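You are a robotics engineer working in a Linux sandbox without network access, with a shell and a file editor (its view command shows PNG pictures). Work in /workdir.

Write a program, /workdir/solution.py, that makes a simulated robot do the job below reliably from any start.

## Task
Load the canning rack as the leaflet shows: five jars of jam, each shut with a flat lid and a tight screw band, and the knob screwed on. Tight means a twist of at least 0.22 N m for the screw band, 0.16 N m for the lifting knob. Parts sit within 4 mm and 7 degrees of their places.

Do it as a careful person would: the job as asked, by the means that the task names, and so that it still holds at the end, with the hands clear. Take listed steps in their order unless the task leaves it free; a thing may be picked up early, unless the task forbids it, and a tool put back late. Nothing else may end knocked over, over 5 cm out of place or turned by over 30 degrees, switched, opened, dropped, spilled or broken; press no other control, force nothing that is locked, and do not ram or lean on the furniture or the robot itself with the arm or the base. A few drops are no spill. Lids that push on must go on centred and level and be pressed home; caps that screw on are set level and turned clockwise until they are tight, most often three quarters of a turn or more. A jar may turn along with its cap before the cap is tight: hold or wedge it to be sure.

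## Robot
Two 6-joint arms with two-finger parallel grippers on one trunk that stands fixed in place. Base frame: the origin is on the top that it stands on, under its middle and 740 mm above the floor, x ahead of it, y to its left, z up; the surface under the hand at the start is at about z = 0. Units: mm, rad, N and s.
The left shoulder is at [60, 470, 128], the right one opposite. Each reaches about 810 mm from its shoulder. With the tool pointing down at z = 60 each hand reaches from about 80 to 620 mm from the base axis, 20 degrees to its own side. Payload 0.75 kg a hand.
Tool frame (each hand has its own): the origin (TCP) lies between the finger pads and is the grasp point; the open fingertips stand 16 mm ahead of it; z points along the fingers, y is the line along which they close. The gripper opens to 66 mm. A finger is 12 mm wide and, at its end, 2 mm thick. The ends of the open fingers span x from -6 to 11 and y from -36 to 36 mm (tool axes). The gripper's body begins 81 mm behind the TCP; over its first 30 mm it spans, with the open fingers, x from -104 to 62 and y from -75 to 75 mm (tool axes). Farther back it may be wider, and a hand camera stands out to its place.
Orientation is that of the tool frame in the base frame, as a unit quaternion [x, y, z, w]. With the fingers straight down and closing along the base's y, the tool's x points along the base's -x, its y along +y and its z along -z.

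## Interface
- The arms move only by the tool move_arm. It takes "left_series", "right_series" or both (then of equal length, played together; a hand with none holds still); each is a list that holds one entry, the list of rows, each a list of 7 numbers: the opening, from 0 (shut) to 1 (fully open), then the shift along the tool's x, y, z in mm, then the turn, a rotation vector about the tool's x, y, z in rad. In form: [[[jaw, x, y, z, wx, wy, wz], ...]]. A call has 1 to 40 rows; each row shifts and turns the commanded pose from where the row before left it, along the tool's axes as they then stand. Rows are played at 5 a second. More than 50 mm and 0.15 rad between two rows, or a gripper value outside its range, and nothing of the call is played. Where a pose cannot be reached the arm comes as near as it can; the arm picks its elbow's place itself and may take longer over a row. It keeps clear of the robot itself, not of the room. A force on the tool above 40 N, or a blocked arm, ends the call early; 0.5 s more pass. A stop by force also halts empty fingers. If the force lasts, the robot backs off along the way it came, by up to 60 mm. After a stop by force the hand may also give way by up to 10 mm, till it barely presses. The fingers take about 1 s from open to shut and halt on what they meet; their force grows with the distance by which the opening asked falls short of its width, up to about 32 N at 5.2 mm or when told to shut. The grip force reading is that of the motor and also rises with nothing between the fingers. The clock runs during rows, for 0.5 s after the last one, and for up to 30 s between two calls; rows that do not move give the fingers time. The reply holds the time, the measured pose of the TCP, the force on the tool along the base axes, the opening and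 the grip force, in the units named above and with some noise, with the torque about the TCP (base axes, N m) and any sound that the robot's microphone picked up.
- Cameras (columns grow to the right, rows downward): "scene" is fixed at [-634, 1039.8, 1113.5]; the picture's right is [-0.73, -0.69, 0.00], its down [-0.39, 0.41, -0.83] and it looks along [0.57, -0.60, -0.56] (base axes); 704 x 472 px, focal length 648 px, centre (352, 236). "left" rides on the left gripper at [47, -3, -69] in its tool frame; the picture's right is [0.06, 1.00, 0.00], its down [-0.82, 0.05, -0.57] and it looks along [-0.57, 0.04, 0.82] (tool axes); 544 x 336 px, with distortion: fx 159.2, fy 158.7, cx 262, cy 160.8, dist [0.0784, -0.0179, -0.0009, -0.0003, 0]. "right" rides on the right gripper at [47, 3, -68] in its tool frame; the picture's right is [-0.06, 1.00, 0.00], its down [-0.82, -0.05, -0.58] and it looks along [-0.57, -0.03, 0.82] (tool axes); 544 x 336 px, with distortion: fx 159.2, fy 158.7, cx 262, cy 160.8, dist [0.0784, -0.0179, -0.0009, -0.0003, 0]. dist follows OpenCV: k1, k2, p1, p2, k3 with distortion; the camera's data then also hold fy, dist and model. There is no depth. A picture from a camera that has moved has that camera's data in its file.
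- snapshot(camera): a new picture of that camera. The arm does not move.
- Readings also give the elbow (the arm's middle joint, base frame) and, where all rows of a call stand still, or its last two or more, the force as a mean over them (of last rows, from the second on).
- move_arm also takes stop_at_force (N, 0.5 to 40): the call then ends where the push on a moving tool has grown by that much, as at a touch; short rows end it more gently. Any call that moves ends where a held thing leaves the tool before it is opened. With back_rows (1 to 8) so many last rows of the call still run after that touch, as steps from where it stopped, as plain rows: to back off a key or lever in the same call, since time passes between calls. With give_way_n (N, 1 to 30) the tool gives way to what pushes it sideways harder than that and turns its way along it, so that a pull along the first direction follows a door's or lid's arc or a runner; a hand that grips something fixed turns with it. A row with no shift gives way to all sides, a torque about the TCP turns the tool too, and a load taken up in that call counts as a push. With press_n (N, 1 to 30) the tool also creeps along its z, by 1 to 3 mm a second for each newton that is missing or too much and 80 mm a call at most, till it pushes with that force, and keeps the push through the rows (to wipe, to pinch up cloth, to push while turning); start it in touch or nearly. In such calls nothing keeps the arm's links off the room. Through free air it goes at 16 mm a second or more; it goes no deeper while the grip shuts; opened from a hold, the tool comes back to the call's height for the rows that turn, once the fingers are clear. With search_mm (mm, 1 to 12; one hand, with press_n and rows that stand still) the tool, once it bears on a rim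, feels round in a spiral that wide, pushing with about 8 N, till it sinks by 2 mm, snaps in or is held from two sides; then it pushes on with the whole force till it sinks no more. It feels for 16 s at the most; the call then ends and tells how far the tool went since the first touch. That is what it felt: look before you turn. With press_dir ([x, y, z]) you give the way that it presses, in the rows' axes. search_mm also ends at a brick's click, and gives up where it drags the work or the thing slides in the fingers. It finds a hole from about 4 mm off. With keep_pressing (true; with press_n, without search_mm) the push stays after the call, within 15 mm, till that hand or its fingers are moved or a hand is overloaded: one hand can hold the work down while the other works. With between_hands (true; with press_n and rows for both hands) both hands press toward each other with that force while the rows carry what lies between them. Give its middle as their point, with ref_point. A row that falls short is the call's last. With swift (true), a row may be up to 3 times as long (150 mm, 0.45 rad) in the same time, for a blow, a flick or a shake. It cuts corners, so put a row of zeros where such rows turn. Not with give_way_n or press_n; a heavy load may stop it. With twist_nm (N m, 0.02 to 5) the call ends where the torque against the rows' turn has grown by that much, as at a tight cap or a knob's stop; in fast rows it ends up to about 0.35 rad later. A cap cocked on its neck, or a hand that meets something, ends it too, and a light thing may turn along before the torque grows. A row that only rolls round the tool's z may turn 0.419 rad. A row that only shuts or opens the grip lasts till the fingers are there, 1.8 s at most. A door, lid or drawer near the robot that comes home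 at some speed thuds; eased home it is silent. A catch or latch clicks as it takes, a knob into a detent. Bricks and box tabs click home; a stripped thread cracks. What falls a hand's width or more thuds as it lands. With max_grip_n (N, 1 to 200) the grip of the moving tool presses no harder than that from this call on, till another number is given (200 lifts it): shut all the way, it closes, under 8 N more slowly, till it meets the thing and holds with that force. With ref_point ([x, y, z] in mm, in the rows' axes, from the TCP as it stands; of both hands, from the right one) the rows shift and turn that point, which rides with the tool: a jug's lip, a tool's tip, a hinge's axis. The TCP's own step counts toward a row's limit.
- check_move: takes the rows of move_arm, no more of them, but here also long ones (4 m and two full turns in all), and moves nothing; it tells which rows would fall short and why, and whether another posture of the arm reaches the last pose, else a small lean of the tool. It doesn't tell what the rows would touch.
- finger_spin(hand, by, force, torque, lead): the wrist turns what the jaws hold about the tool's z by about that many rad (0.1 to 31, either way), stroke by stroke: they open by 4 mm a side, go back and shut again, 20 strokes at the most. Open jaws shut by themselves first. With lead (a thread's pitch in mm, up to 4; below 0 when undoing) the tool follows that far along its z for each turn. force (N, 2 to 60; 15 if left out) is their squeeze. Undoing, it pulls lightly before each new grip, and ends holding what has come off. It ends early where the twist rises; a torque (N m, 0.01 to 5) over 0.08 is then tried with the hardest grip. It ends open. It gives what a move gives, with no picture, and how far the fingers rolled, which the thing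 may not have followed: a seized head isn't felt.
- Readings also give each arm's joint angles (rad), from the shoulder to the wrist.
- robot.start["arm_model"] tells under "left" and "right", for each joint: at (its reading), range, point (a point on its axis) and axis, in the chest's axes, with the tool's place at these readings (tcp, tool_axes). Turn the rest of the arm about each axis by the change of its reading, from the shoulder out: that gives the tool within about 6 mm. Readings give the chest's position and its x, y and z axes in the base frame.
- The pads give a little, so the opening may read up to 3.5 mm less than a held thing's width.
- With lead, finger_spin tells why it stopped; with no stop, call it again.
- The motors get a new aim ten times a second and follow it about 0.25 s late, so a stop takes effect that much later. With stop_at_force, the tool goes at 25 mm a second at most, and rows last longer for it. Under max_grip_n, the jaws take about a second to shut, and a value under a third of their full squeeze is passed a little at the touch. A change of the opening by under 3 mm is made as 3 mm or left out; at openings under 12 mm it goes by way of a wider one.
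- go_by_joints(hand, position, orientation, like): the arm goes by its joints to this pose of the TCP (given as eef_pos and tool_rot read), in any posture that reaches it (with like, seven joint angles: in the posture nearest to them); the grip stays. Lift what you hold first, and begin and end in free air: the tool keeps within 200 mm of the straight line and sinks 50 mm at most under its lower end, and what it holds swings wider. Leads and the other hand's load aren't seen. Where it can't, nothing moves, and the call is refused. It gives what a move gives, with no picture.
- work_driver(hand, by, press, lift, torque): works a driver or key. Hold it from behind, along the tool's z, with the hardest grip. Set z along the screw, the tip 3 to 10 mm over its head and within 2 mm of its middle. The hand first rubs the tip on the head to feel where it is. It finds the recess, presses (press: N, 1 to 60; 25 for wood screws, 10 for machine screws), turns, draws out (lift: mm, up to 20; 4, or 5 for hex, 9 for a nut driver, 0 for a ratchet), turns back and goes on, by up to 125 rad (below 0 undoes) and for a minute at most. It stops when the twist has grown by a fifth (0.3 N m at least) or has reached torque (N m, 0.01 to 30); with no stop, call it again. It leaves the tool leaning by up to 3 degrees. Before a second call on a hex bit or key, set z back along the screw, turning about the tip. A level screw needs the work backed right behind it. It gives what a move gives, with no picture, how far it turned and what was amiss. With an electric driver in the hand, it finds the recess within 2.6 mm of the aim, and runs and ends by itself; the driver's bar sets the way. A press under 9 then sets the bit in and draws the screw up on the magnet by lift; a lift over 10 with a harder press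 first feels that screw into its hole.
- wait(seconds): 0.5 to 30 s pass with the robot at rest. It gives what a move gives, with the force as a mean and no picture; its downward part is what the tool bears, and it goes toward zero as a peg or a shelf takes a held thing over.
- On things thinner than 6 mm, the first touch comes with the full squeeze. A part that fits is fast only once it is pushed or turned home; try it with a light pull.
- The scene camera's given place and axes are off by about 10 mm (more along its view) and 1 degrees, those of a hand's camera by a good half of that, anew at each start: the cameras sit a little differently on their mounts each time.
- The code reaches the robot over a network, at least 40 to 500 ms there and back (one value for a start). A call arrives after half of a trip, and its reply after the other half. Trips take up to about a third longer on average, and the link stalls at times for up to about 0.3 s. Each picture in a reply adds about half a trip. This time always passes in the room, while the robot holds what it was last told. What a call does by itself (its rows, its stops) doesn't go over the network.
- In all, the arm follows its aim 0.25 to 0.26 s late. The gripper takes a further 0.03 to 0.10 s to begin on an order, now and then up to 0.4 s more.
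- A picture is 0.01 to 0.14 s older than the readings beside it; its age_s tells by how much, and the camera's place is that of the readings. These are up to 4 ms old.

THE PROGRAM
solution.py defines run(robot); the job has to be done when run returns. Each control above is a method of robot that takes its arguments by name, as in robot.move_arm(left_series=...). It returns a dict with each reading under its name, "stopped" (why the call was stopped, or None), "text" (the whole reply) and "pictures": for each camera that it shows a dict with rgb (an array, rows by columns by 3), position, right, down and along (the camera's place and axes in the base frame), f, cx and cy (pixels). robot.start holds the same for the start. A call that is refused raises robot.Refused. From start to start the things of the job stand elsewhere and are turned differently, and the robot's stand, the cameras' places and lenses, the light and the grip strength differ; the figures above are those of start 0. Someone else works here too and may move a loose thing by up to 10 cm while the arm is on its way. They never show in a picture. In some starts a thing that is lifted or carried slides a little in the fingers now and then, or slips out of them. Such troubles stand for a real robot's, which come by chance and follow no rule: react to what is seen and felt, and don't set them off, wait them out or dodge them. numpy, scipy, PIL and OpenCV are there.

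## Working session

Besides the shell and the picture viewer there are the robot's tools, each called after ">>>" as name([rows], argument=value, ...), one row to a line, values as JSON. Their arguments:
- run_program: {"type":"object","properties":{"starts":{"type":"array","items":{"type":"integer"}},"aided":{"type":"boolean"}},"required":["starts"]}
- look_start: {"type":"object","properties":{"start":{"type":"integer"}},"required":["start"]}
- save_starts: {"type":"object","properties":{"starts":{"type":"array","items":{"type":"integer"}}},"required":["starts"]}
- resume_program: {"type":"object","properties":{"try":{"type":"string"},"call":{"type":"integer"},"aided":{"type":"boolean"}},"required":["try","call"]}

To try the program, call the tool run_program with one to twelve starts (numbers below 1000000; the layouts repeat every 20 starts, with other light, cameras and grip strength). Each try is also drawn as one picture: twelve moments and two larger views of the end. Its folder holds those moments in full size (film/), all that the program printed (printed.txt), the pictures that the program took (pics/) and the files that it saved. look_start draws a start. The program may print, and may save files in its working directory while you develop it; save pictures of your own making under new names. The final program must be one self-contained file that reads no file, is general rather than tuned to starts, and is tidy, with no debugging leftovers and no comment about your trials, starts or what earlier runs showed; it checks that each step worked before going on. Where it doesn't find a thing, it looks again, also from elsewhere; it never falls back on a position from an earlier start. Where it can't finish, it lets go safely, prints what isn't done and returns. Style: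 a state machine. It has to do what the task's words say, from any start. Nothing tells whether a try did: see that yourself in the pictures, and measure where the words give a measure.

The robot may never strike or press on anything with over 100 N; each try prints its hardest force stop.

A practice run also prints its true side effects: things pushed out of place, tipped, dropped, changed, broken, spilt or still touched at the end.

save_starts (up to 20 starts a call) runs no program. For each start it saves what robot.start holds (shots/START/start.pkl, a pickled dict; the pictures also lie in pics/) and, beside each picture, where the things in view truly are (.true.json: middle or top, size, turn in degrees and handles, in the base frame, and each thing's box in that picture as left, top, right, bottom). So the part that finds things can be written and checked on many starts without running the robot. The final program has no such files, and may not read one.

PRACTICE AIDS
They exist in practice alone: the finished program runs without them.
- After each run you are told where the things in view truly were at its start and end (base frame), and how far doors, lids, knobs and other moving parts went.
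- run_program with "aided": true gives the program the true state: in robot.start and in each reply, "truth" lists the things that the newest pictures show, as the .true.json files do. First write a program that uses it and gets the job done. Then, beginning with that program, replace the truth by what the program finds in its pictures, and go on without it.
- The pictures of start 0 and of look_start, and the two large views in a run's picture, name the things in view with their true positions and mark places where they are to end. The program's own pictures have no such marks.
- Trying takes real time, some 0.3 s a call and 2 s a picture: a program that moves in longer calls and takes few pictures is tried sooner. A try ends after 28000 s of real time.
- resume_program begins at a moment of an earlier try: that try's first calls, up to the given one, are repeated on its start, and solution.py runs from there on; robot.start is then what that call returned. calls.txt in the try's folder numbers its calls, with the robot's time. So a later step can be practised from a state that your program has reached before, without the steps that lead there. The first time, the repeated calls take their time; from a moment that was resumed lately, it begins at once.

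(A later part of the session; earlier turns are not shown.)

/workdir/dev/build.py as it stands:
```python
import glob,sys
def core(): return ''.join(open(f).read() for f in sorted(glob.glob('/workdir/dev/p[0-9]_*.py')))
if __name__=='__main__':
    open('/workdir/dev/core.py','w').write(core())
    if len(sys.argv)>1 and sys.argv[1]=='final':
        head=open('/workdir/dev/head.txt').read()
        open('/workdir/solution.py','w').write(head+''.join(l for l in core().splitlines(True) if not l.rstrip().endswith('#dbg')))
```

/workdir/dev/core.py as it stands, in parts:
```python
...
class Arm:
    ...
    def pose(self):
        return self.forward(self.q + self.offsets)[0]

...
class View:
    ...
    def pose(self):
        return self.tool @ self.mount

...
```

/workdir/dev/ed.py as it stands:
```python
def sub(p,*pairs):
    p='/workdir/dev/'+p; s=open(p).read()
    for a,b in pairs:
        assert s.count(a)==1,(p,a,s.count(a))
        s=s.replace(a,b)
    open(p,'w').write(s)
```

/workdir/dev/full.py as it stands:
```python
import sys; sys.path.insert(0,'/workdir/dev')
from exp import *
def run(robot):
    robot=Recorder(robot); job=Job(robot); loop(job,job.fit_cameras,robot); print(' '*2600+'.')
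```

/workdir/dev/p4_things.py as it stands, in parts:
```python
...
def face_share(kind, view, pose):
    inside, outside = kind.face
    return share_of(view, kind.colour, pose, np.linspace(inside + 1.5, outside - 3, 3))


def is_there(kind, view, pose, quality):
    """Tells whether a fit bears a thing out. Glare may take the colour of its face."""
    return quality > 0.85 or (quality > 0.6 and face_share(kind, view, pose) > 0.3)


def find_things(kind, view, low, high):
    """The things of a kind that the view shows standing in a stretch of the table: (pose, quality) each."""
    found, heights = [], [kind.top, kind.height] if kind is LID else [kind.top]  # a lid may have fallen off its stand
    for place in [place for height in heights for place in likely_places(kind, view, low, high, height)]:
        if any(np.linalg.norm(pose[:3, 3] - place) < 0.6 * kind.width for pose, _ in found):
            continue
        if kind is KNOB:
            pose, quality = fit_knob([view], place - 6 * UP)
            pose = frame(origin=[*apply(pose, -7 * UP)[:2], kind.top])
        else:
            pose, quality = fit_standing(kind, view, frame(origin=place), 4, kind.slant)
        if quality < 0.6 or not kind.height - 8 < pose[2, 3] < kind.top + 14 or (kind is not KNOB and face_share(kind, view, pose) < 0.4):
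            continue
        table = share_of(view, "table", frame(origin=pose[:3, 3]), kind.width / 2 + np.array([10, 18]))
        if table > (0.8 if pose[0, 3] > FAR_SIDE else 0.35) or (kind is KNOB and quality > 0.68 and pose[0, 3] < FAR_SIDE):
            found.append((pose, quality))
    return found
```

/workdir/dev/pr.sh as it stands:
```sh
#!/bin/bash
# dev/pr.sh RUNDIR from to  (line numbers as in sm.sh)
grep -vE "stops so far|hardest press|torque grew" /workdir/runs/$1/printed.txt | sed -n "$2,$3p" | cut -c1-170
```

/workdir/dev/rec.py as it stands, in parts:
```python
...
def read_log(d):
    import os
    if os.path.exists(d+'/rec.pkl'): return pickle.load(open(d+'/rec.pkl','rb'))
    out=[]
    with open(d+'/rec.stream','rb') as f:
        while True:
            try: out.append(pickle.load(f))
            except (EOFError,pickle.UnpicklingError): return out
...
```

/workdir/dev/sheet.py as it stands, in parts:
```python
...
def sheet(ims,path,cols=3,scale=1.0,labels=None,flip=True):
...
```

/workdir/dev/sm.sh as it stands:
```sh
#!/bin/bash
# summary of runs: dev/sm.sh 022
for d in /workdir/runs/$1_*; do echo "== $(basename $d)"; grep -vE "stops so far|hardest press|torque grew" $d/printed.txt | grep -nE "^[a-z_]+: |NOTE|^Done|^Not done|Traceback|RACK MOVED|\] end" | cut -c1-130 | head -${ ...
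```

```bash
cd /workdir && f(){ dev/pr.sh $1 $2 $3 | grep -v "inch\|TROUBLE\|plan\|recover" | cut -c1-140; echo; }; f 025_start138 166 190; f 025_start141 133 150; f 025_start138 297 312; f 025_start137 508 520; f 025_start137 311 326
```

```text
place: dropped
[266] find lid 0 t=383
    guess [317.22  10.86  19.  ] [0. 0. 1.] 0.32 -2.4598141089043883
    guess [330.88 186.11  21.06] [ 0. -0.  1.] 0.24 -0.8084764333134786
    guess [325.78  43.43   7.48] [-0.01 -0.02  1.  ] 0.32 -1.813255475068637
[276] pick lid 0 t=404
    near [326.8  39.6   4.8] [ 0.02 -0.01  1.  ] 0.88 0.98 0.24
    near [326.4  39.7   5.2] [ 0.02 -0.01  1.  ] 0.87 0.99 0.24
    at [ 0.76 -0.58  0.61] [-0.01 -0.    0.01]
    held [ 2.7 -0.1 12.4] [-0.11  0.   -0.99] 0.98 was [ 2.5  0.  12. ] [-0.25  0.   -0.97] 49.0
[289] place lid 0 t=420
place: the lid's place can't be reached

DROP lid 4 8 [273.81  -0.51 133.22] []
place: dropped
[223] find lid 4 t=365
    guess [275.46  -1.61  19.  ] [0. 0. 1.] 0.48 -0.9422584410616699
    guess [311.62 123.95  21.23] [0. 0. 1.] 0.32 -0.9420931708727923
    guess [324.24  45.09   3.63] [-0.01  0.02  1.  ] 0.32 -2.0144446017505566
[235] pick lid 4 t=392
    near [320.1  40.9  -3.5] [0.06 0.02 1.  ] 0.65 0.81 0.32
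    near [320.5  40.6  -3.4] [0.06 0.01 1.  ] 0.71 0.87 0.32
    NOTE 245 stopped in row 3 (left hand): the force on the tool passed its limit at 40 N (the readings are from after the stop); the comman
pick: the left arm stopped on its way: stopped in row 3 (left hand): the force on the tool passed its limit at 40 N (the readings are from a

DROP band 9 16 [272.47  52.78 138.07] [([281.0, 69.0, 18.0], 8), ([330.0, 292.0, 16.0], 0), ([464.0, 252.0, 13.0], 12), ([237.0, 351.0, 16.0
place: dropped
[417] find band 4 t=637
    guess [273.18  51.52  21.  ] [0. 0. 1.] 0.4 -1.8992669216983702
    guess [240.74 268.82  22.65] [ 0. -0.  1.] 0.4 -0.838308740634873
    guess [330.93 292.65  22.47] [ 0.01 -0.01  1.  ] 0.4 -0.5792722754306439
[427] pick band 4 t=654
    near [330.2 291.5  22.1] [ 0. -0.  1.] 0.00 0.00 0.4
pick: the band isn't where it was seen
[433] find band 4 t=662

DROP band 10 16 [356.77 197.89 137.5 ] []
place: dropped
[712] find band 1 t=1029
    guess [357.   198.49  21.  ] [0. 0. 1.] 0.0 -1.540417680836375
    guess [273.75 443.65  19.1 ] [-0.06  0.2   0.98] 0.0 -0.12218612917399949
    guess [383.5  202.61  25.78] [-0.17  0.04  0.99] 0.0 -1.0905317302894253
[722] pick band 1 t=1045
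    near [384.1 202.5  24. ] [-0.1   0.12  0.99] 0.58 1.00 0.08
pick: the band isn't where it was seen

DROP lid 7 8 [209.67  41.3  133.28] []
place: dropped
[456] find lid 2 t=656
    guess [380.98 236.52  20.85] [-0. -0.  1.] 0.08 -0.8286693209347504
    guess [439.96  97.97  13.45] [0.07 0.02 1.  ] 0.0 -2.37472680115361
[462] pick lid 2 t=672
    near [445.4  84.3   1.7] [-0.1  -0.18  0.98] 0.64 0.93 0.0
    near [446.   83.8  -1.3] [-0.11 -0.25  0.96] 0.66 0.88 0.0
    at [-0.05 -4.31 10.61] [ 0.02 -0.04 -0.  ]
```

```bash
cd /workdir && cat > /tmp/a.py <<'E'
import sys; sys.path.insert(0,'/workdir/dev')
from rec import *; from sheet import sheet
ims=[];lab=[]
for d,ns in (('138',(428,429)),('141',(236,237)),('137',(463,464)),('142',None),('141',None)):
    L=read_log('/workdir/runs/025_start'+d)[1:]
    if ns:
        for n,k,r in L:
            if n=='snapshot' and k['n'] in ns: ims.append(r['pictures'][k['camera']]['rgb']); lab.append('%s %d'%(d,k['n']))
    else:
        c=0
        for n,k,r in L:
            if n=='snapshot' and k['tag']=='pick':
                P=r['pictures'][k['camera']]
                if any(t['tilt']>160 and 'band' in t['name'] and np.linalg.norm(np.array(t['centre'])-P['position'])<150 for t in r['truth']) and c<(1 if d=='142' else 2):
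                    ims.append(P['rgb']); lab.append('%s %d'%(d,k['n'])); c+=1
sheet(ims,'/workdir/v/a.png',3,0.9,labels=lab)
E
python3 /tmp/a.py
```

```text
(no output)
```

View /workdir/v/a.png

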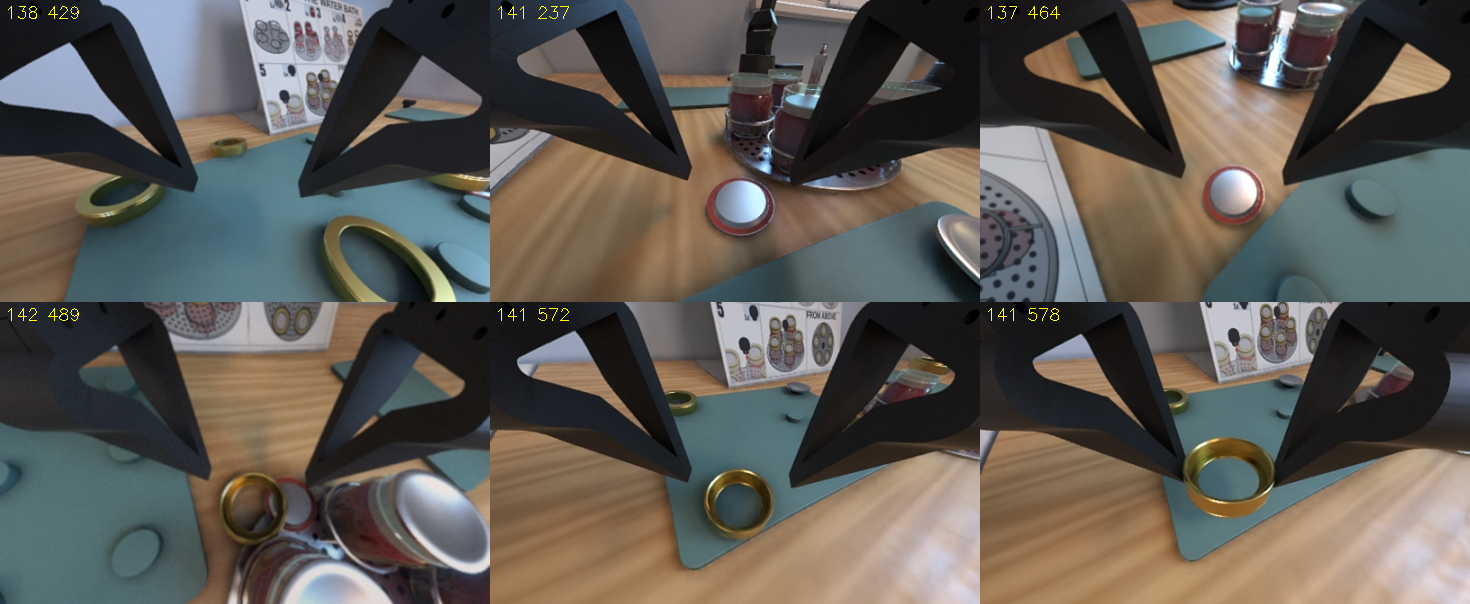

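```bash
cd /workdir/dev && cat > /tmp/e.py <<'E'
import sys; sys.path.insert(0,'/workdir/dev')
from ed import sub
sub('p4_things.py',
('''    return quality > 0.85 or (quality > 0.6 and face_share(kind, view, pose) > 0.3)''',
'''    return pose[2, 3] > kind.height - 3 and (quality > 0.85 or (quality > 0.6 and face_share(kind, view, pose) > 0.3))'''),
('''not kind.height - 8 < pose''','''not kind.height - 6 < pose'''))
E
python3 /tmp/e.py && python3 build.py && cd .. && cp dev/full.py solution.py
```

```text
(no output)
```

>>> run_program(starts=[157,158,150,148,162,140,147,151,152,153,154,159])

```text
start 157: the program ran to its end; ended at 1380 s after 775 calls; force stops 0; side effects: none; picture: runs/026_start157/film.png
truly, at the start (base frame, mm): canning rack middle [399.0, -15.0, 50.0], turned -91.0 degrees; canning jar middle [239.0, -174.0, 41.0], turned 29.0 degrees; flat lid middle [291.0, 157.0, 19.0], turned 90.0 degrees; canning jar middle [357.0, -208.0, 41.0], turned 86.0 degrees; flat lid middle [375.0, 157.0, 19.0], turned 90.0 degrees; canning jar middle [457.0, -219.0, 41.0], turned 90.0 degrees; flat lid middle [459.0, 157.0, 19.0], turned 90.0 degrees; canning jar middle [242.0, -343.0, 38.0], turned -175.0 degrees; flat lid middle [291.0, 239.0, 19.0], turned 90.0 degrees; canning jar middle [351.0, -294.0, 41.0], turned 86.0 degrees; flat lid middle [375.0, 239.0, 19.0], turned 90.0 degrees; screw band middle [291.0, 321.0, 16.0], turned 90.0 degrees; screw band middle [375.0, 321.0, 16.0], turned 90.0 degrees; screw band middle [468.0, 231.0, 16.0], turned -20.0 degrees; screw band middle [466.0, 437.0, 16.0], turned 26.0 degrees; screw band middle [267.0, 444.0, 13.0], turned 147.0 degrees
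truly, at the end (base frame, mm): canning rack middle [199.0, -50.0, 50.0], turned -117.0 degrees; canning jar middle [248.0, -2.0, 39.0], turned -96.0 degrees; flat lid middle [189.0, -117.0, 72.0], turned -47.0 degrees; canning jar middle [262.0, -82.0, 39.0], turned 53.0 degrees; flat lid middle [262.0, -82.0, 72.0], turned -69.0 degrees; canning jar middle [130.0, -59.0, 39.0], turned 15.0 degrees; flat lid middle [169.0, 11.0, 72.0], turned -58.0 degrees; canning jar middle [189.0, -118.0, 39.0], turned 98.0 degrees; flat lid middle [130.0, -59.0, 72.0], turned -105.0 degrees; canning jar middle [169.0, 11.0, 39.0], turned 34.0 degrees; flat lid middle [248.0, -2.0, 72.0], turned -57.0 degrees; screw band middle [262.0, -82.0, 69.0], turned -173.0 degrees; screw band middle [130.0, -59.0, 69.0], turned 180.0 degrees; screw band middle [169.0, 11.0, 69.0], turned 92.0 degrees; screw band middle [248.0, -2.0, 69.0], turned 108.0 degrees; screw band middle [189.0, -118.0, 69.0], turned -145.0 degrees
                                                                                                                                                                                                                                                                                                                                                                                                                                                                                                                                                                                                                                                                                                                                                                                                                                                                                                                                                                                                                                                                                                                                                                                                                                                                                                                                                                                                                                    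                                                                                                                                                                                                                                                                                                                                                                                                                                                                                                                                                                                                                                                                                                                                                                                                                                                                                                                                                                                                                                                                                                                                                              .

start 158: the program ran to its end; ended at 597 s after 317 calls; force stops 0; side effects: none; picture: runs/026_start158/film.png
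truly, at the start (base frame, mm): canning rack middle [325.0, -65.0, 50.0], turned -90.0 degrees; canning jar middle [211.0, -259.0, 41.0], turned -133.0 degrees; flat lid middle [253.0, 99.0, 19.0], turned 94.0 degrees; canning jar middle [299.0, -218.0, 41.0], turned 113.0 degrees; flat lid middle [337.0, 105.0, 19.0], turned 94.0 degrees; canning jar middle [439.0, -308.0, 41.0], turned -71.0 degrees; flat lid middle [421.0, 110.0, 19.0], turned 94.0 degrees; canning jar middle [230.0, -348.0, 41.0], turned 93.0 degrees; flat lid middle [248.0, 181.0, 19.0], turned 94.0 degrees; canning jar middle [335.0, -357.0, 41.0], turned -94.0 degrees; flat lid middle [332.0, 186.0, 19.0], turned 94.0 degrees; screw band middle [243.0, 263.0, 16.0], turned 94.0 degrees; screw band middle [331.0, 288.0, 16.0], turned 174.0 degrees; screw band middle [465.0, 251.0, 13.0], turned 171.0 degrees; screw band middle [238.0, 345.0, 16.0], turned 94.0 degrees; screw band middle [415.0, 367.0, 16.0], turned -95.0 degrees
truly, at the end (base frame, mm): canning rack middle [207.0, -50.0, 50.0], turned -114.0 degrees; canning jar middle [172.0, 11.0, 39.0], turned -64.0 degrees; flat lid middle [253.0, 99.0, 19.0], turned 94.0 degrees; canning jar middle [253.0, 1.0, 39.0], turned 134.0 degrees; flat lid middle [337.0, 105.0, 19.0], turned 94.0 degrees; canning jar middle [139.0, -63.0, 39.0], turned -31.0 degrees; flat lid middle [421.0, 110.0, 19.0], turned 94.0 degrees; canning jar middle [271.0, -78.0, 39.0], turned 168.0 degrees; flat lid middle [248.0, 181.0, 19.0], turned 94.0 degrees; canning jar middle [260.0, -287.0, 35.0], turned 6.0 degrees; flat lid middle [332.0, 186.0, 19.0], turned 94.0 degrees; screw band middle [243.0, 263.0, 16.0], turned 94.0 degrees; screw band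 middle [331.0, 288.0, 16.0], turned 174.0 degrees; screw band middle [465.0, 251.0, 13.0], turned 171.0 degrees; screw band middle [238.0, 345.0, 16.0], turned 94.0 degrees; screw band middle [415.0, 367.0, 16.0], turned -95.0 degrees
                                                                                                                                                                                                                                                                                                                                                                                                                                                                                                                                                                                                                                                                                                                                                                                                                                                                                                                                                                                                                                                                                                                                                                                                                                                                                                                                                                                                                                                                                                                                                                                                                                                                                                                                                                                                                                                                                                                                                                                                                                                                                                                                                                                                                                                    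                                                                                                                                                                                                                                                                                                                                              .

start 150: the program ran to its end; ended at 1364 s after 823 calls; force stops 0; side effects: none; picture: runs/026_start150/film.png
truly, at the start (base frame, mm): canning rack middle [394.0, -55.0, 50.0], turned -90.0 degrees; canning jar middle [274.0, -243.0, 41.0], turned 90.0 degrees; flat lid middle [286.0, 110.0, 19.0], turned 88.0 degrees; canning jar middle [360.0, -243.0, 41.0], turned 90.0 degrees; flat lid middle [370.0, 106.0, 19.0], turned 88.0 degrees; canning jar middle [446.0, -242.0, 41.0], turned 90.0 degrees; flat lid middle [454.0, 103.0, 19.0], turned 88.0 degrees; canning jar middle [242.0, -345.0, 41.0], turned 140.0 degrees; flat lid middle [289.0, 192.0, 19.0], turned 88.0 degrees; canning jar middle [397.0, -329.0, 41.0], turned -122.0 degrees; flat lid middle [373.0, 188.0, 19.0], turned 88.0 degrees; screw band middle [292.0, 273.0, 16.0], turned 88.0 degrees; screw band middle [413.0, 267.0, 16.0], turned 29.0 degrees; screw band middle [509.0, 212.0, 13.0], turned -56.0 degrees; screw band middle [280.0, 365.0, 16.0], turned -82.0 degrees; screw band middle [442.0, 392.0, 15.0], turned 14.0 degrees
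truly, at the end (base frame, mm): canning rack middle [210.0, -51.0, 50.0], turned -123.0 degrees; canning jar middle [264.0, -7.0, 39.0], turned -21.0 degrees; flat lid middle [193.0, -117.0, 72.0], turned -93.0 degrees; canning jar middle [185.0, 15.0, 39.0], turned 58.0 degrees; flat lid middle [269.0, -88.0, 72.0], turned -71.0 degrees; canning jar middle [269.0, -88.0, 39.0], turned 6.0 degrees; flat lid middle [264.0, -7.0, 72.0], turned -77.0 degrees; canning jar middle [141.0, -54.0, 39.0], turned 22.0 degrees; flat lid middle [185.0, 15.0, 72.0], turned -66.0 degrees; canning jar middle [193.0, -117.0, 39.0], turned 157.0 degrees; flat lid middle [141.0, -55.0, 72.0], turned -89.0 degrees; screw band middle [193.0, -117.0, 69.0], turned -159.0 degrees; screw band middle [269.0, -88.0, 69.0], turned 119.0 degrees; screw band middle [141.0, -54.0, 69.0], turned 34.0 degrees; screw band middle [264.0, -7.0, 69.0], turned 26.0 degrees; screw band middle [185.0, 15.0, 69.0], turned 87.0 degrees
                                                                                                                                                                                                                                                                                                                                                                                                                                                                                                                                                                                                                                                                                                                                                                                                                                                                                                                                                                                                                                                                                                                                                                                                                                                                                                                                                                                                                                        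                                                                                                                                                                                                                                                                                                                                                                                                                                                                                                                                                                                                                                                                                                                                                                                                                                                                                                                                                                                                                                                                                                                                                          .

start 148: the program ran to its end; ended at 643 s after 377 calls; force stops 0; side effects: none; picture: runs/026_start148/film.png
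truly, at the start (base frame, mm): canning rack middle [356.0, -71.0, 50.0], turned -86.0 degrees; canning jar middle [261.0, -253.0, 41.0], turned 7.0 degrees; flat lid middle [291.0, 107.0, 19.0], turned 90.0 degrees; canning jar middle [383.0, -268.0, 41.0], turned 85.0 degrees; flat lid middle [375.0, 107.0, 19.0], turned 90.0 degrees; canning jar middle [473.0, -258.0, 41.0], turned -25.0 degrees; flat lid middle [459.0, 107.0, 19.0], turned 90.0 degrees; canning jar middle [246.0, -397.0, 39.0], turned 164.0 degrees; flat lid middle [291.0, 189.0, 19.0], turned 90.0 degrees; canning jar middle [375.0, -353.0, 41.0], turned 85.0 degrees; flat lid middle [375.0, 189.0, 19.0], turned 90.0 degrees; screw band middle [291.0, 271.0, 16.0], turned 90.0 degrees; screw band middle [394.0, 285.0, 16.0], turned 60.0 degrees; screw band middle [508.0, 291.0, 14.0], turned -131.0 degrees; screw band middle [303.0, 397.0, 14.0], turned -7.0 degrees; screw band middle [400.0, 399.0, 14.0], turned -83.0 degrees
truly, at the end (base frame, mm): canning rack middle [207.0, -31.0, 50.0], turned -109.0 degrees; canning jar middle [388.0, -115.0, 27.0], turned 104.0 degrees; flat lid middle [291.0, 107.0, 19.0], turned 90.0 degrees; canning jar middle [250.0, 25.0, 39.0], turned 99.0 degrees; flat lid middle [375.0, 107.0, 19.0], turned 90.0 degrees; canning jar middle [166.0, 27.0, 39.0], turned 60.0 degrees; flat lid middle [459.0, 107.0, 19.0], turned 90.0 degrees; canning jar middle [140.0, -50.0, 39.0], turned -149.0 degrees; flat lid middle [291.0, 189.0, 19.0], turned 90.0 degrees; canning jar middle [273.0, -54.0, 39.0], turned 173.0 degrees; flat lid middle [375.0, 189.0, 19.0], turned 90.0 degrees; screw band middle [291.0, 271.0, 16.0], turned 90.0 degrees; screw band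 middle [394.0, 285.0, 16.0], turned 60.0 degrees; screw band middle [508.0, 291.0, 14.0], turned -131.0 degrees; screw band middle [303.0, 397.0, 14.0], turned -7.0 degrees; screw band middle [400.0, 399.0, 14.0], turned -83.0 degrees
                                                                                                                                                                                                                                                                                                                                                                                                                                                                                                                                                                                                                                                                                                                                                                                                                                                                                                                                                                                                                                                                                                                                                                                                                                                                                                                                                                                                                                                                                                                                                                                                                                                                                                                                                                                                                                                                                                                                                                                                                                                                                                                                                                                                                                                    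                                                                                                                                                                                                                                                                                                                                              .

start 162: the program ran to its end; ended at 1419 s after 796 calls; force stops 0; side effects: none; picture: runs/026_start162/film.png
truly, at the start (base frame, mm): canning rack middle [361.0, -67.0, 50.0], turned -87.0 degrees; canning jar middle [254.0, -260.0, 41.0], turned 153.0 degrees; flat lid middle [301.0, 101.0, 19.0], turned 93.0 degrees; canning jar middle [367.0, -250.0, 41.0], turned 95.0 degrees; flat lid middle [385.0, 105.0, 19.0], turned 93.0 degrees; canning jar middle [484.0, -291.0, 41.0], turned 39.0 degrees; flat lid middle [469.0, 109.0, 19.0], turned 93.0 degrees; canning jar middle [290.0, -344.0, 41.0], turned 95.0 degrees; flat lid middle [297.0, 183.0, 19.0], turned 93.0 degrees; canning jar middle [400.0, -388.0, 39.0], turned 57.0 degrees; flat lid middle [381.0, 187.0, 19.0], turned 93.0 degrees; screw band middle [293.0, 265.0, 16.0], turned 93.0 degrees; screw band middle [377.0, 269.0, 16.0], turned 93.0 degrees; screw band middle [493.0, 255.0, 16.0], turned -99.0 degrees; screw band middle [289.0, 347.0, 16.0], turned 93.0 degrees; screw band middle [373.0, 351.0, 16.0], turned 93.0 degrees
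truly, at the end (base frame, mm): canning rack middle [197.0, -50.0, 50.0], turned -120.0 degrees; canning jar middle [248.0, -2.0, 39.0], turned 42.0 degrees; flat lid middle [184.0, -117.0, 72.0], turned -53.0 degrees; canning jar middle [168.0, 14.0, 39.0], turned 43.0 degrees; flat lid middle [256.0, -82.0, 72.0], turned -56.0 degrees; canning jar middle [129.0, -58.0, 39.0], turned -56.0 degrees; flat lid middle [248.0, -1.0, 72.0], turned -64.0 degrees; canning jar middle [257.0, -82.0, 39.0], turned 48.0 degrees; flat lid middle [169.0, 13.0, 72.0], turned -68.0 degrees; canning jar middle [184.0, -117.0, 39.0], turned -7.0 degrees; flat lid middle [130.0, -58.0, 72.0], turned -78.0 degrees; screw band middle [184.0, -117.0, 69.0], turned 164.0 degrees; screw band middle [257.0, -82.0, 69.0], turned -159.0 degrees; screw band middle [129.0, -58.0, 69.0], turned -5.0 degrees; screw band middle [168.0, 14.0, 69.0], turned -166.0 degrees; screw band middle [248.0, -2.0, 69.0], turned -169.0 degrees
                                                                                                                                                                                                                                                                                                                                                                                                                                                                                                                                                                                                                                                                                                                                                                                                                                                                                                                                                                                                                                                                                                                                                                                                                                                                                                                                                                                                                                    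                                                                                                                                                                                                                                                                                                                                                                                                                                                                                                                                                                                                                                                                                                                                                                                                                                                                                                                                                                                                                                                                                                                                                              .

start 140: the program ran to its end; ended at 1038 s after 574 calls; force stops 0; side effects: none; picture: runs/026_start140/film.png
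truly, at the start (base frame, mm): canning rack middle [404.0, -63.0, 50.0], turned -89.0 degrees; canning jar middle [288.0, -244.0, 41.0], turned 36.0 degrees; flat lid middle [291.0, 107.0, 19.0], turned 90.0 degrees; canning jar middle [383.0, -258.0, 41.0], turned 93.0 degrees; flat lid middle [375.0, 107.0, 19.0], turned 90.0 degrees; canning jar middle [492.0, -277.0, 41.0], turned -81.0 degrees; flat lid middle [459.0, 107.0, 19.0], turned 90.0 degrees; canning jar middle [302.0, -349.0, 41.0], turned 93.0 degrees; flat lid middle [291.0, 189.0, 19.0], turned 90.0 degrees; canning jar middle [388.0, -344.0, 41.0], turned 93.0 degrees; flat lid middle [375.0, 189.0, 19.0], turned 90.0 degrees; screw band middle [326.0, 266.0, 16.0], turned 90.0 degrees; screw band middle [510.0, 205.0, 13.0], turned 21.0 degrees; screw band middle [451.0, 306.0, 16.0], turned -166.0 degrees; screw band middle [461.0, 402.0, 13.0], turned -116.0 degrees; screw band middle [304.0, 370.0, 16.0], turned -16.0 degrees
truly, at the end (base frame, mm): canning rack middle [212.0, -33.0, 50.0], turned -114.0 degrees; canning jar middle [260.0, 19.0, 39.0], turned 69.0 degrees; flat lid middle [145.0, -46.0, 72.0], turned 77.0 degrees; canning jar middle [178.0, 28.0, 39.0], turned -73.0 degrees; flat lid middle [259.0, 21.0, 72.0], turned 72.0 degrees; canning jar middle [206.0, -103.0, 39.0], turned -26.0 degrees; flat lid middle [178.0, 28.0, 72.0], turned 58.0 degrees; canning jar middle [277.0, -61.0, 39.0], turned 175.0 degrees; flat lid middle [206.0, -102.0, 72.0], turned 87.0 degrees; canning jar middle [144.0, -46.0, 39.0], turned 139.0 degrees; flat lid middle [277.0, -61.0, 72.0], turned 63.0 degrees; screw band middle [277.0, -61.0, 74.0], turned 14.0 degrees; screw band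 middle [510.0, 205.0, 13.0], turned 21.0 degrees; screw band middle [206.0, -103.0, 74.0], turned 160.0 degrees; screw band middle [461.0, 402.0, 13.0], turned -116.0 degrees; screw band middle [144.0, -46.0, 74.0], turned -71.0 degrees
                                                                                                                                                                                                                                                                                                                                                                                                                                                                                                                                                                                                                                                                                                                                                                                                                                                                                                                                                                                                                                                                                                                                                                                                                                                                                                                                                                                                                                                                                                                                                                                                                                                                                                                                                                                                                                                                                                                                                                                                                                                                                                                                                                                                                                                  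                                                                                                                                                                                                                                                                                                                                                .

start 147: the program ran to its end; ended at 1230 s after 759 calls; force stops 0; side effects: none; picture: runs/026_start147/film.png
truly, at the start (base frame, mm): canning rack middle [325.0, -65.0, 50.0], turned -90.0 degrees; canning jar middle [233.0, -224.0, 41.0], turned 124.0 degrees; flat lid middle [238.0, 107.0, 19.0], turned 88.0 degrees; canning jar middle [335.0, -242.0, 41.0], turned 92.0 degrees; flat lid middle [322.0, 104.0, 19.0], turned 88.0 degrees; canning jar middle [446.0, -219.0, 41.0], turned 176.0 degrees; flat lid middle [406.0, 100.0, 19.0], turned 88.0 degrees; canning jar middle [199.0, -365.0, 38.0], turned -142.0 degrees; flat lid middle [242.0, 189.0, 19.0], turned 88.0 degrees; canning jar middle [384.0, -366.0, 41.0], turned 69.0 degrees; flat lid middle [326.0, 186.0, 19.0], turned 88.0 degrees; screw band middle [245.0, 271.0, 16.0], turned 88.0 degrees; screw band middle [329.0, 268.0, 16.0], turned 88.0 degrees; screw band middle [413.0, 279.0, 16.0], turned -151.0 degrees; screw band middle [218.0, 394.0, 12.0], turned -47.0 degrees; screw band middle [337.0, 390.0, 15.0], turned 128.0 degrees
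truly, at the end (base frame, mm): canning rack middle [207.0, -49.0, 50.0], turned -125.0 degrees; canning jar middle [263.0, -9.0, 39.0], turned -7.0 degrees; flat lid middle [264.0, -89.0, 72.0], turned -61.0 degrees; canning jar middle [184.0, 16.0, 39.0], turned 29.0 degrees; flat lid middle [139.0, -49.0, 72.0], turned -70.0 degrees; canning jar middle [265.0, -89.0, 39.0], turned 143.0 degrees; flat lid middle [263.0, -9.0, 72.0], turned -75.0 degrees; canning jar middle [139.0, -49.0, 39.0], turned -109.0 degrees; flat lid middle [184.0, 15.0, 72.0], turned -77.0 degrees; canning jar middle [188.0, -115.0, 39.0], turned -11.0 degrees; flat lid middle [188.0, -115.0, 72.0], turned -61.0 degrees; screw band middle [188.0, -115.0, 69.0], turned -155.0 degrees; screw band middle [265.0, -89.0, 69.0], turned 178.0 degrees; screw band middle [139.0, -49.0, 69.0], turned -55.0 degrees; screw band middle [184.0, 16.0, 69.0], turned -8.0 degrees; screw band middle [263.0, -9.0, 69.0], turned -159.0 degrees
                                                                                                                                                                                                                                                                                                                                                                                                                                                                                                                                                                                                                                                                                                                                                                                                                                                                                                                                                                                                                                                                                                                                                                                                                                                                                                                                                                                                                                  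                                                                                                                                                                                                                                                                                                                                                                                                                                                                                                                                                                                                                                                                                                                                                                                                                                                                                                                                                                                                                                                                                                                                                                .

start 151: the program ran to its end; ended at 1291 s after 816 calls; force stops 0; side effects: none; picture: runs/026_start151/film.png
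truly, at the start (base frame, mm): canning rack middle [256.0, -8.0, 50.0], turned -176.0 degrees; canning jar middle [224.0, -229.0, 41.0], turned 98.0 degrees; flat lid middle [241.0, 157.0, 19.0], turned 90.0 degrees; canning jar middle [309.0, -216.0, 41.0], turned 98.0 degrees; flat lid middle [325.0, 157.0, 19.0], turned 90.0 degrees; canning jar middle [415.0, -242.0, 41.0], turned 44.0 degrees; flat lid middle [409.0, 157.0, 19.0], turned 90.0 degrees; canning jar middle [203.0, -331.0, 41.0], turned 158.0 degrees; flat lid middle [241.0, 239.0, 19.0], turned 90.0 degrees; canning jar middle [333.0, -353.0, 39.0], turned -73.0 degrees; flat lid middle [325.0, 239.0, 19.0], turned 90.0 degrees; screw band middle [241.0, 321.0, 16.0], turned 90.0 degrees; screw band middle [325.0, 321.0, 16.0], turned 90.0 degrees; screw band middle [429.0, 357.0, 16.0], turned -105.0 degrees; screw band middle [241.0, 403.0, 16.0], turned 90.0 degrees; screw band middle [325.0, 403.0, 16.0], turned 90.0 degrees
truly, at the end (base frame, mm): canning rack middle [212.0, -49.0, 50.0], turned 173.0 degrees; canning jar middle [260.0, 0.0, 39.0], turned -13.0 degrees; flat lid middle [276.0, -78.0, 72.0], turned -50.0 degrees; canning jar middle [180.0, 11.0, 39.0], turned 49.0 degrees; flat lid middle [203.0, -117.0, 72.0], turned -42.0 degrees; canning jar middle [275.0, -78.0, 39.0], turned -36.0 degrees; flat lid middle [180.0, 12.0, 72.0], turned -64.0 degrees; canning jar middle [144.0, -61.0, 39.0], turned -130.0 degrees; flat lid middle [261.0, 0.0, 72.0], turned -34.0 degrees; canning jar middle [203.0, -117.0, 39.0], turned -100.0 degrees; flat lid middle [144.0, -61.0, 72.0], turned -25.0 degrees; screw band middle [203.0, -117.0, 69.0], turned -135.0 degrees; screw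 band middle [275.0, -78.0, 69.0], turned -161.0 degrees; screw band middle [144.0, -61.0, 69.0], turned -12.0 degrees; screw band middle [260.0, 0.0, 69.0], turned 178.0 degrees; screw band middle [180.0, 11.0, 69.0], turned -173.0 degrees
                                                                                                                                                                                                                                                                                                                                                                                                                                                                                                                                                                                                                                                                                                                                                                                                                                                                                                                                                                                                                                                                                                                                                                                                                                                                                                                                                                                                                                                                                                                                                                                                                                                                                                                                                                                                                                                                                                                                                                                                                                                                                                                                                                                                                                               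                                                                                                                                                                                                                                                                                                                                                   .

start 152: the program ran to its end; ended at 1357 s after 784 calls; force stops 0; side effects: none; picture: runs/026_start152/film.png
truly, at the start (base frame, mm): canning rack middle [330.0, -71.0, 50.0], turned -101.0 degrees; canning jar middle [230.0, -257.0, 41.0], turned 86.0 degrees; flat lid middle [248.0, 113.0, 19.0], turned 88.0 degrees; canning jar middle [316.0, -264.0, 41.0], turned 86.0 degrees; flat lid middle [332.0, 111.0, 19.0], turned 88.0 degrees; canning jar middle [402.0, -270.0, 41.0], turned 86.0 degrees; flat lid middle [416.0, 108.0, 19.0], turned 88.0 degrees; canning jar middle [187.0, -367.0, 41.0], turned -28.0 degrees; flat lid middle [251.0, 195.0, 19.0], turned 88.0 degrees; canning jar middle [300.0, -388.0, 41.0], turned -146.0 degrees; flat lid middle [335.0, 193.0, 19.0], turned 88.0 degrees; screw band middle [253.0, 277.0, 16.0], turned 88.0 degrees; screw band middle [337.0, 275.0, 16.0], turned 88.0 degrees; screw band middle [433.0, 226.0, 16.0], turned 74.0 degrees; screw band middle [256.0, 359.0, 16.0], turned 88.0 degrees; screw band middle [455.0, 355.0, 16.0], turned -144.0 degrees
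truly, at the end (base frame, mm): canning rack middle [201.0, -45.0, 50.0], turned -117.0 degrees; canning jar middle [250.0, 3.0, 39.0], turned -10.0 degrees; flat lid middle [191.0, -111.0, 72.0], turned -38.0 degrees; canning jar middle [170.0, 17.0, 39.0], turned 49.0 degrees; flat lid middle [263.0, -77.0, 72.0], turned -61.0 degrees; canning jar middle [264.0, -77.0, 39.0], turned 9.0 degrees; flat lid middle [171.0, 16.0, 72.0], turned -63.0 degrees; canning jar middle [134.0, -54.0, 39.0], turned 55.0 degrees; flat lid middle [250.0, 2.0, 72.0], turned -70.0 degrees; canning jar middle [191.0, -112.0, 39.0], turned 142.0 degrees; flat lid middle [134.0, -54.0, 72.0], turned -74.0 degrees; screw band middle [191.0, -112.0, 69.0], turned -150.0 degrees; screw band middle [264.0, -77.0, 69.0], turned -170.0 degrees; screw band middle [134.0, -54.0, 69.0], turned 165.0 degrees; screw band middle [250.0, 3.0, 69.0], turned -154.0 degrees; screw band middle [170.0, 17.0, 69.0], turned -24.0 degrees
                                                                                                                                                                                                                                                                                                                                                                                                                                                                                                                                                                                                                                                                                                                                                                                                                                                                                                                                                                                                                                                                                                                                                                                                                                                                                                                                                                                                                                      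                                                                                                                                                                                                                                                                                                                                                                                                                                                                                                                                                                                                                                                                                                                                                                                                                                                                                                                                                                                                                                                                                                                                                            .

start 153: the program ran to its end; ended at 1233 s after 779 calls; force stops 0; side effects: none; picture: runs/026_start153/film.png
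truly, at the start (base frame, mm): canning rack middle [383.0, -65.0, 50.0], turned -93.0 degrees; canning jar middle [292.0, -276.0, 41.0], turned -146.0 degrees; flat lid middle [295.0, 103.0, 19.0], turned 95.0 degrees; canning jar middle [393.0, -266.0, 41.0], turned 81.0 degrees; flat lid middle [378.0, 110.0, 19.0], turned 95.0 degrees; canning jar middle [478.0, -279.0, 41.0], turned 81.0 degrees; flat lid middle [462.0, 116.0, 19.0], turned 95.0 degrees; canning jar middle [243.0, -384.0, 38.0], turned 46.0 degrees; flat lid middle [288.0, 184.0, 19.0], turned 95.0 degrees; canning jar middle [380.0, -351.0, 41.0], turned 81.0 degrees; flat lid middle [372.0, 191.0, 19.0], turned 95.0 degrees; screw band middle [474.0, 197.0, 16.0], turned -50.0 degrees; screw band middle [310.0, 272.0, 16.0], turned 168.0 degrees; screw band middle [473.0, 297.0, 16.0], turned -120.0 degrees; screw band middle [282.0, 377.0, 16.0], turned -171.0 degrees; screw band middle [435.0, 404.0, 14.0], turned 140.0 degrees
truly, at the end (base frame, mm): canning rack middle [205.0, -42.0, 50.0], turned -116.0 degrees; canning jar middle [254.0, 6.0, 39.0], turned 120.0 degrees; flat lid middle [137.0, -52.0, 72.0], turned -143.0 degrees; canning jar middle [173.0, 19.0, 39.0], turned 64.0 degrees; flat lid middle [254.0, 6.0, 72.0], turned -45.0 degrees; canning jar middle [196.0, -109.0, 39.0], turned 11.0 degrees; flat lid middle [174.0, 18.0, 72.0], turned -54.0 degrees; canning jar middle [268.0, -73.0, 39.0], turned 22.0 degrees; flat lid middle [196.0, -109.0, 72.0], turned -39.0 degrees; canning jar middle [137.0, -53.0, 39.0], turned -38.0 degrees; flat lid middle [269.0, -73.0, 72.0], turned -65.0 degrees; screw band middle [254.0, 6.0, 69.0], turned 75.0 degrees; screw band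 middle [268.0, -73.0, 69.0], turned -98.0 degrees; screw band middle [137.0, -53.0, 69.0], turned -24.0 degrees; screw band middle [196.0, -109.0, 69.0], turned -61.0 degrees; screw band middle [173.0, 19.0, 69.0], turned -141.0 degrees
                                                                                                                                                                                                                                                                                                                                                                                                                                                                                                                                                                                                                                                                                                                                                                                                                                                                                                                                                                                                                                                                                                                                                                                                                                                                                                                                                                                                                                                                                                                                                                                                                                                                                                                                                                                                                                                                                                                                                                                                                                                                                                                                                                                                                                                  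                                                                                                                                                                                                                                                                                                                                                .

start 154: the program ran to its end; ended at 1514 s after 887 calls; force stops 0; side effects: none; picture: runs/026_start154/film.png
truly, at the start (base frame, mm): canning rack middle [261.0, -72.0, 50.0], turned -97.0 degrees; canning jar middle [116.0, -250.0, 37.0], turned 138.0 degrees; flat lid middle [200.0, 102.0, 19.0], turned 89.0 degrees; canning jar middle [262.0, -251.0, 41.0], turned 90.0 degrees; flat lid middle [284.0, 99.0, 19.0], turned 89.0 degrees; canning jar middle [348.0, -251.0, 41.0], turned 90.0 degrees; flat lid middle [368.0, 97.0, 19.0], turned 89.0 degrees; canning jar middle [177.0, -338.0, 41.0], turned 90.0 degrees; flat lid middle [202.0, 183.0, 19.0], turned 89.0 degrees; canning jar middle [263.0, -337.0, 41.0], turned 90.0 degrees; flat lid middle [286.0, 181.0, 19.0], turned 89.0 degrees; screw band middle [205.0, 255.0, 16.0], turned -85.0 degrees; screw band middle [288.0, 263.0, 16.0], turned 89.0 degrees; screw band middle [395.0, 278.0, 16.0], turned 82.0 degrees; screw band middle [206.0, 347.0, 16.0], turned 89.0 degrees; screw band middle [362.0, 386.0, 14.0], turned -45.0 degrees
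truly, at the end (base frame, mm): canning rack middle [198.0, -69.0, 50.0], turned -115.0 degrees; canning jar middle [131.0, -82.0, 39.0], turned -14.0 degrees; flat lid middle [190.0, -138.0, 72.0], turned -77.0 degrees; canning jar middle [245.0, -20.0, 39.0], turned -10.0 degrees; flat lid middle [261.0, -99.0, 72.0], turned -52.0 degrees; canning jar middle [164.0, -10.0, 39.0], turned 42.0 degrees; flat lid middle [164.0, -10.0, 72.0], turned -71.0 degrees; canning jar middle [261.0, -99.0, 39.0], turned 67.0 degrees; flat lid middle [245.0, -20.0, 72.0], turned -57.0 degrees; canning jar middle [190.0, -138.0, 39.0], turned -7.0 degrees; flat lid middle [131.0, -83.0, 72.0], turned -73.0 degrees; screw band middle [190.0, -138.0, 69.0], turned 3.0 degrees; screw band middle [261.0, -99.0, 69.0], turned 165.0 degrees; screw band middle [131.0, -82.0, 69.0], turned -171.0 degrees; screw band middle [245.0, -20.0, 69.0], turned -174.0 degrees; screw band middle [164.0, -10.0, 69.0], turned 61.0 degrees
                                                                                                                                                                                                                                                                                                                                                                                                                                                                                                                                                                                                                                                                                                                                                                                                                                                                                                                                                                                                                                                                                                                                                                                                                                                                                                                                                                                                                                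                                                                                                                                                                                                                                                                                                                                                                                                                                                                                                                                                                                                                                                                                                                                                                                                                                                                                                                                                                                                                                                                                                                                                                  .

start 159: the program ran to its end; ended at 1771 s after 944 calls; force stops 0; side effects: none; picture: runs/026_start159/film.png
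truly, at the start (base frame, mm): canning rack middle [313.0, -58.0, 50.0], turned -90.0 degrees; canning jar middle [234.0, -230.0, 41.0], turned 33.0 degrees; flat lid middle [247.0, 109.0, 19.0], turned 94.0 degrees; canning jar middle [312.0, -258.0, 41.0], turned 81.0 degrees; flat lid middle [331.0, 114.0, 19.0], turned 94.0 degrees; canning jar middle [397.0, -271.0, 41.0], turned 81.0 degrees; flat lid middle [415.0, 119.0, 19.0], turned 94.0 degrees; canning jar middle [196.0, -362.0, 41.0], turned 104.0 degrees; flat lid middle [242.0, 190.0, 19.0], turned 94.0 degrees; canning jar middle [346.0, -386.0, 41.0], turned -14.0 degrees; flat lid middle [326.0, 196.0, 19.0], turned 94.0 degrees; screw band middle [237.0, 272.0, 16.0], turned 94.0 degrees; screw band middle [320.0, 277.0, 16.0], turned 94.0 degrees; screw band middle [451.0, 234.0, 15.0], turned 57.0 degrees; screw band middle [230.0, 380.0, 16.0], turned -177.0 degrees; screw band middle [315.0, 359.0, 16.0], turned 94.0 degrees
truly, at the end (base frame, mm): canning rack middle [206.0, -42.0, 50.0], turned -114.0 degrees; canning jar middle [254.0, 10.0, 39.0], turned -50.0 degrees; flat lid middle [199.0, -110.0, 72.0], turned -26.0 degrees; canning jar middle [170.0, 19.0, 39.0], turned 55.0 degrees; flat lid middle [271.0, -69.0, 72.0], turned -58.0 degrees; canning jar middle [271.0, -69.0, 39.0], turned 3.0 degrees; flat lid middle [139.0, -55.0, 72.0], turned -62.0 degrees; canning jar middle [139.0, -55.0, 39.0], turned -17.0 degrees; flat lid middle [171.0, 18.0, 72.0], turned -44.0 degrees; canning jar middle [199.0, -110.0, 39.0], turned -80.0 degrees; flat lid middle [254.0, 10.0, 72.0], turned -67.0 degrees; screw band middle [199.0, -110.0, 69.0], turned -135.0 degrees; screw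 band middle [271.0, -69.0, 69.0], turned -169.0 degrees; screw band middle [170.0, 19.0, 69.0], turned 169.0 degrees; screw band middle [254.0, 10.0, 69.0], turned -80.0 degrees; screw band middle [139.0, -55.0, 69.0], turned 175.0 degrees
                                                                                                                                                                                                                                                                                                                                                                                                                                                                                                                                                                                                                                                                                                                                                                                                                                                                                                                                                                                                                                                                                                                                                                                                                                                                                                                                                                                                                                                                                                                                                                                                                                                                                                                                                                                                                                                                                                                                                                                                                                                                                                                                                                                                                                               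                                                                                                                                                                                                                                                                                                                                                   .
```

```bash
cd /workdir; dev/sm.sh 026 6 | cut -c1-120; grep -h "^    knob [0-9]" runs/026_*/printed.txt | cut -c1-60
```

```text
== 026_start140
233:pick: the band isn't where it was seen
309:find: no loose band is to be seen within reach
314:find: no loose band is to be seen within reach
319:find: no loose band is to be seen within reach
324:find: no loose band is to be seen within reach
329:find: no loose band is to be seen within reach
== 026_start147
468:Done: five jars are shut tight in the rack, and the knob is screwed on.
469:[759] end [5, 5, 5, 5, 5] 5
== 026_start148
11:    RACK MOVED [-0.9  -1.3  -1.58 -0.01 -0.    0.1 ]
24:    NOTE 71 heard: thud
25:    NOTE 71 stopped in row 6 (right hand): the held thing left the tool; the commanded pose is now the measured one
26:place: the right arm stopped on its way: stopped in row 6 (right hand): the held thing left the tool; the commanded p
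147:find: no loose jar is to be seen within reach
153:find: no loose jar is to be seen within reach
== 026_start150
441:examine_knob: the knob isn't where it was seen
501:Done: five jars are shut tight in the rack, and the knob is screwed on.
502:[823] end [5, 5, 5, 5, 5] 5
== 026_start151
72:    NOTE 133 stopped in row 6 (right hand): the held thing left the tool; the commanded pose is now the measured one
73:pick: the right arm stopped on its way: stopped in row 6 (right hand): the held thing left the tool; the commanded po
85:    NOTE 149 stopped in row 6 (right hand): the held thing left the tool; the commanded pose is now the measured one
86:pick: the right arm stopped on its way: stopped in row 6 (right hand): the held thing left the tool; the commanded po
504:Done: five jars are shut tight in the rack, and the knob is screwed on.
505:[816] end [5, 5, 5, 5, 5] 5
== 026_start152
473:Done: five jars are shut tight in the rack, and the knob is screwed on.
474:[784] end [5, 5, 5, 5, 5] 5
== 026_start153
479:Done: five jars are shut tight in the rack, and the knob is screwed on.
480:[779] end [5, 5, 5, 5, 5] 5
== 026_start154
289:place: the band doesn't go into its place
448:tighten: it found no way there; nothing moved
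549:Done: five jars are shut tight in the rack, and the knob is screwed on.
550:[886] end [5, 5, 5, 5, 5] 5
== 026_start157
36:pick: the jar isn't where it was seen
471:Done: five jars are shut tight in the rack, and the knob is screwed on.
472:[775] end [5, 5, 5, 5, 5] 5
== 026_start158
83:    NOTE 145 heard: thud
84:    NOTE 145 stopped in row 9 (right hand): the held thing left the tool; the commanded pose is now the measured one
85:place: the right arm stopped on its way: stopped in row 9 (right hand): the held thing left the tool; the commanded p
114:find: no loose jar is to be seen within reach
119:find: no loose jar is to be seen within reach
124:find: no loose jar is to be seen within reach
== 026_start159
356:find: no loose band is to be seen within reach
363:find: no loose band is to be seen within reach
370:find: no loose band is to be seen within reach
378:pick: the band isn't where it was seen
504:pick: the knob isn't where it was seen
514:pick: the knob isn't where it was seen
== 026_start162
480:Done: five jars are shut tight in the rack, and the knob is screwed on.
481:[796] end [5, 5, 5, 5, 5] 5
    knob 37.79588395190933 True [-2.71 -2.6 ]
    knob 37.862504493176516 True [ -6.82 -10.64]
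    knob 37.64756549981006 True [-3.31 -9.05]
    knob 37.59194497177568 True [-2.9  -7.62]
    knob 37.6567184461901 True [-2.15 -8.85]
    knob 37.68550157223697 True [ -1.52 -13.87]
    knob 37.65861951599325 True [ -2.25 -11.53]
    knob 37.81380887156127 True [  0.23 -12.67]
```

```bash
cd /workdir && f(){ dev/pr.sh $1 $2 $3 | grep -v "inch\|TROUBLE\|plan\|recover" | cut -c1-140; echo; }; f 026_start140 226 236; f 026_start140 304 316; f 026_start159 350 386;  f 026_start159 497 530; tail -4 runs/026_start159/printed.txt | cut -c1-100
```

```text
[339] inspect lid 2 t=572
    placed [173.3  27.3  76. ] [-1.29  1.63  0.82 -0.02 -0.  ] 0.54 0.95 jam 0.000
[340] find band 4 t=572
    guess [444.6  304.93  27.22] [-0.1   0.06  0.99] 0.32 -0.4055343738372702
[342] pick band 4 t=578
    near [449.6 307.2  27.4] [-0.  0.  1.] 0.06 0.00 0.32
pick: the band isn't where it was seen

      down -1.5 [-0.27 -0.   -0.29] [0.4, 1.6, 5.3]
[442] inspect band 3 t=750
    placed [140.9 -48.1  82.2] [ 0.13  0.24 -0.38  0.01 -0.01] 0.87 0.99 jam 0.000
[443] find band 1 t=750
find: no loose band is to be seen within reach
[459] find band 1 t=786
find: no loose band is to be seen within reach

[490] inspect band 1 t=790
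    placed [257.5   6.4  79.9] [-0.7   0.16 -1.65  0.01  0.02] 0.84 0.99 jam 0.000
[491] find band 2 t=790
    guess [461.92 229.11  20.11] [0.23 0.04 0.97] 0.4 -0.7395738452995257
    guess [463.16 226.56  20.22] [0.28 0.02 0.96] 0.48 -0.7428600587222041
find: no loose band is to be seen within reach
[515] find band 2 t=838
    guess [461.35 229.06  21.07] [0.24 0.03 0.97] 0.48 -0.5402952377202694
    guess [461.34 227.12  21.83] [0.29 0.02 0.96] 0.48 -0.7438631980633654
find: no loose band is to be seen within reach
[539] find band 2 t=886
    guess [461.69 229.47  20.94] [0.22 0.03 0.98] 0.4 -0.7391729953296982
    guess [461.74 226.7   21.2 ] [0.29 0.01 0.96] 0.48 -0.744176421721042
find: no loose band is to be seen within reach
[563] find band 2 t=933
    guess [462.11 229.34  19.97] [0.22 0.03 0.98] 0.4 -0.7389482620620781
[569] pick band 2 t=945
    near [470.4 229.1  26.8] [0.4  0.08 0.91] 0.11 0.00 0.48
pick: the band isn't where it was seen
[575] find band 2 t=956
    guess [548.17 246.68  17.45] [0.01 0.01 1.  ] 0.16 -0.8287000933350093
[579] pick band 2 t=964
    near [553.4 247.2  15.2] [0.   0.01 1.  ] 0.83 1.00 0.16

[825] find knob  t=1446
    guess [ 455.21 -389.61   26.  ] [0. 0. 1.] 0.0 2.2011557554965844
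[829] examine_knob knob  t=1456
    knob [ 463.51 -387.67   22.18] [0. 0. 1.] 0.78 3
[835] pick knob  t=1476
    near [ 462.3 -386.7   22.2] [ 0. -0.  1.] 0.88 0.32 0.0
pick: the knob isn't where it was seen
[841] find knob  t=1490
    guess [ 462.92 -387.24   26.  ] [0. 0. 1.] 0.0 1.6030604997361262
[843] examine_knob knob  t=1493
    knob [ 463.23 -387.67   22.84] [0. 0. 1.] 0.78 3
[849] pick knob  t=1511
    near [ 462.6 -388.1   22.2] [0. 0. 1.] 0.93 0.92 0.0
pick: the knob isn't where it was seen
[855] find knob  t=1526
    guess [ 463.04 -387.38   26.  ] [0. 0. 1.] 0.0 1.602679503233495
[858] examine_knob knob  t=1536
    knob [ 463.5  -387.74   22.23] [0. 0. 1.] 0.78 3
[864] pick knob  t=1554
    near [ 461.7 -386.9   21.4] [0. 0. 1.] 0.91 0.84 0.0
pick: the knob isn't where it was seen
[870] find knob  t=1569
    guess [ 462.93 -387.14   26.  ] [0. 0. 1.] 0.0 1.60328674804203
[872] examine_knob knob  t=1574

[941] give_up knob  t=1761
Not done: the knob isn't screwed tight.
[944] end [5, 5, 5, 5, 5] 0
                                                                                                    
```

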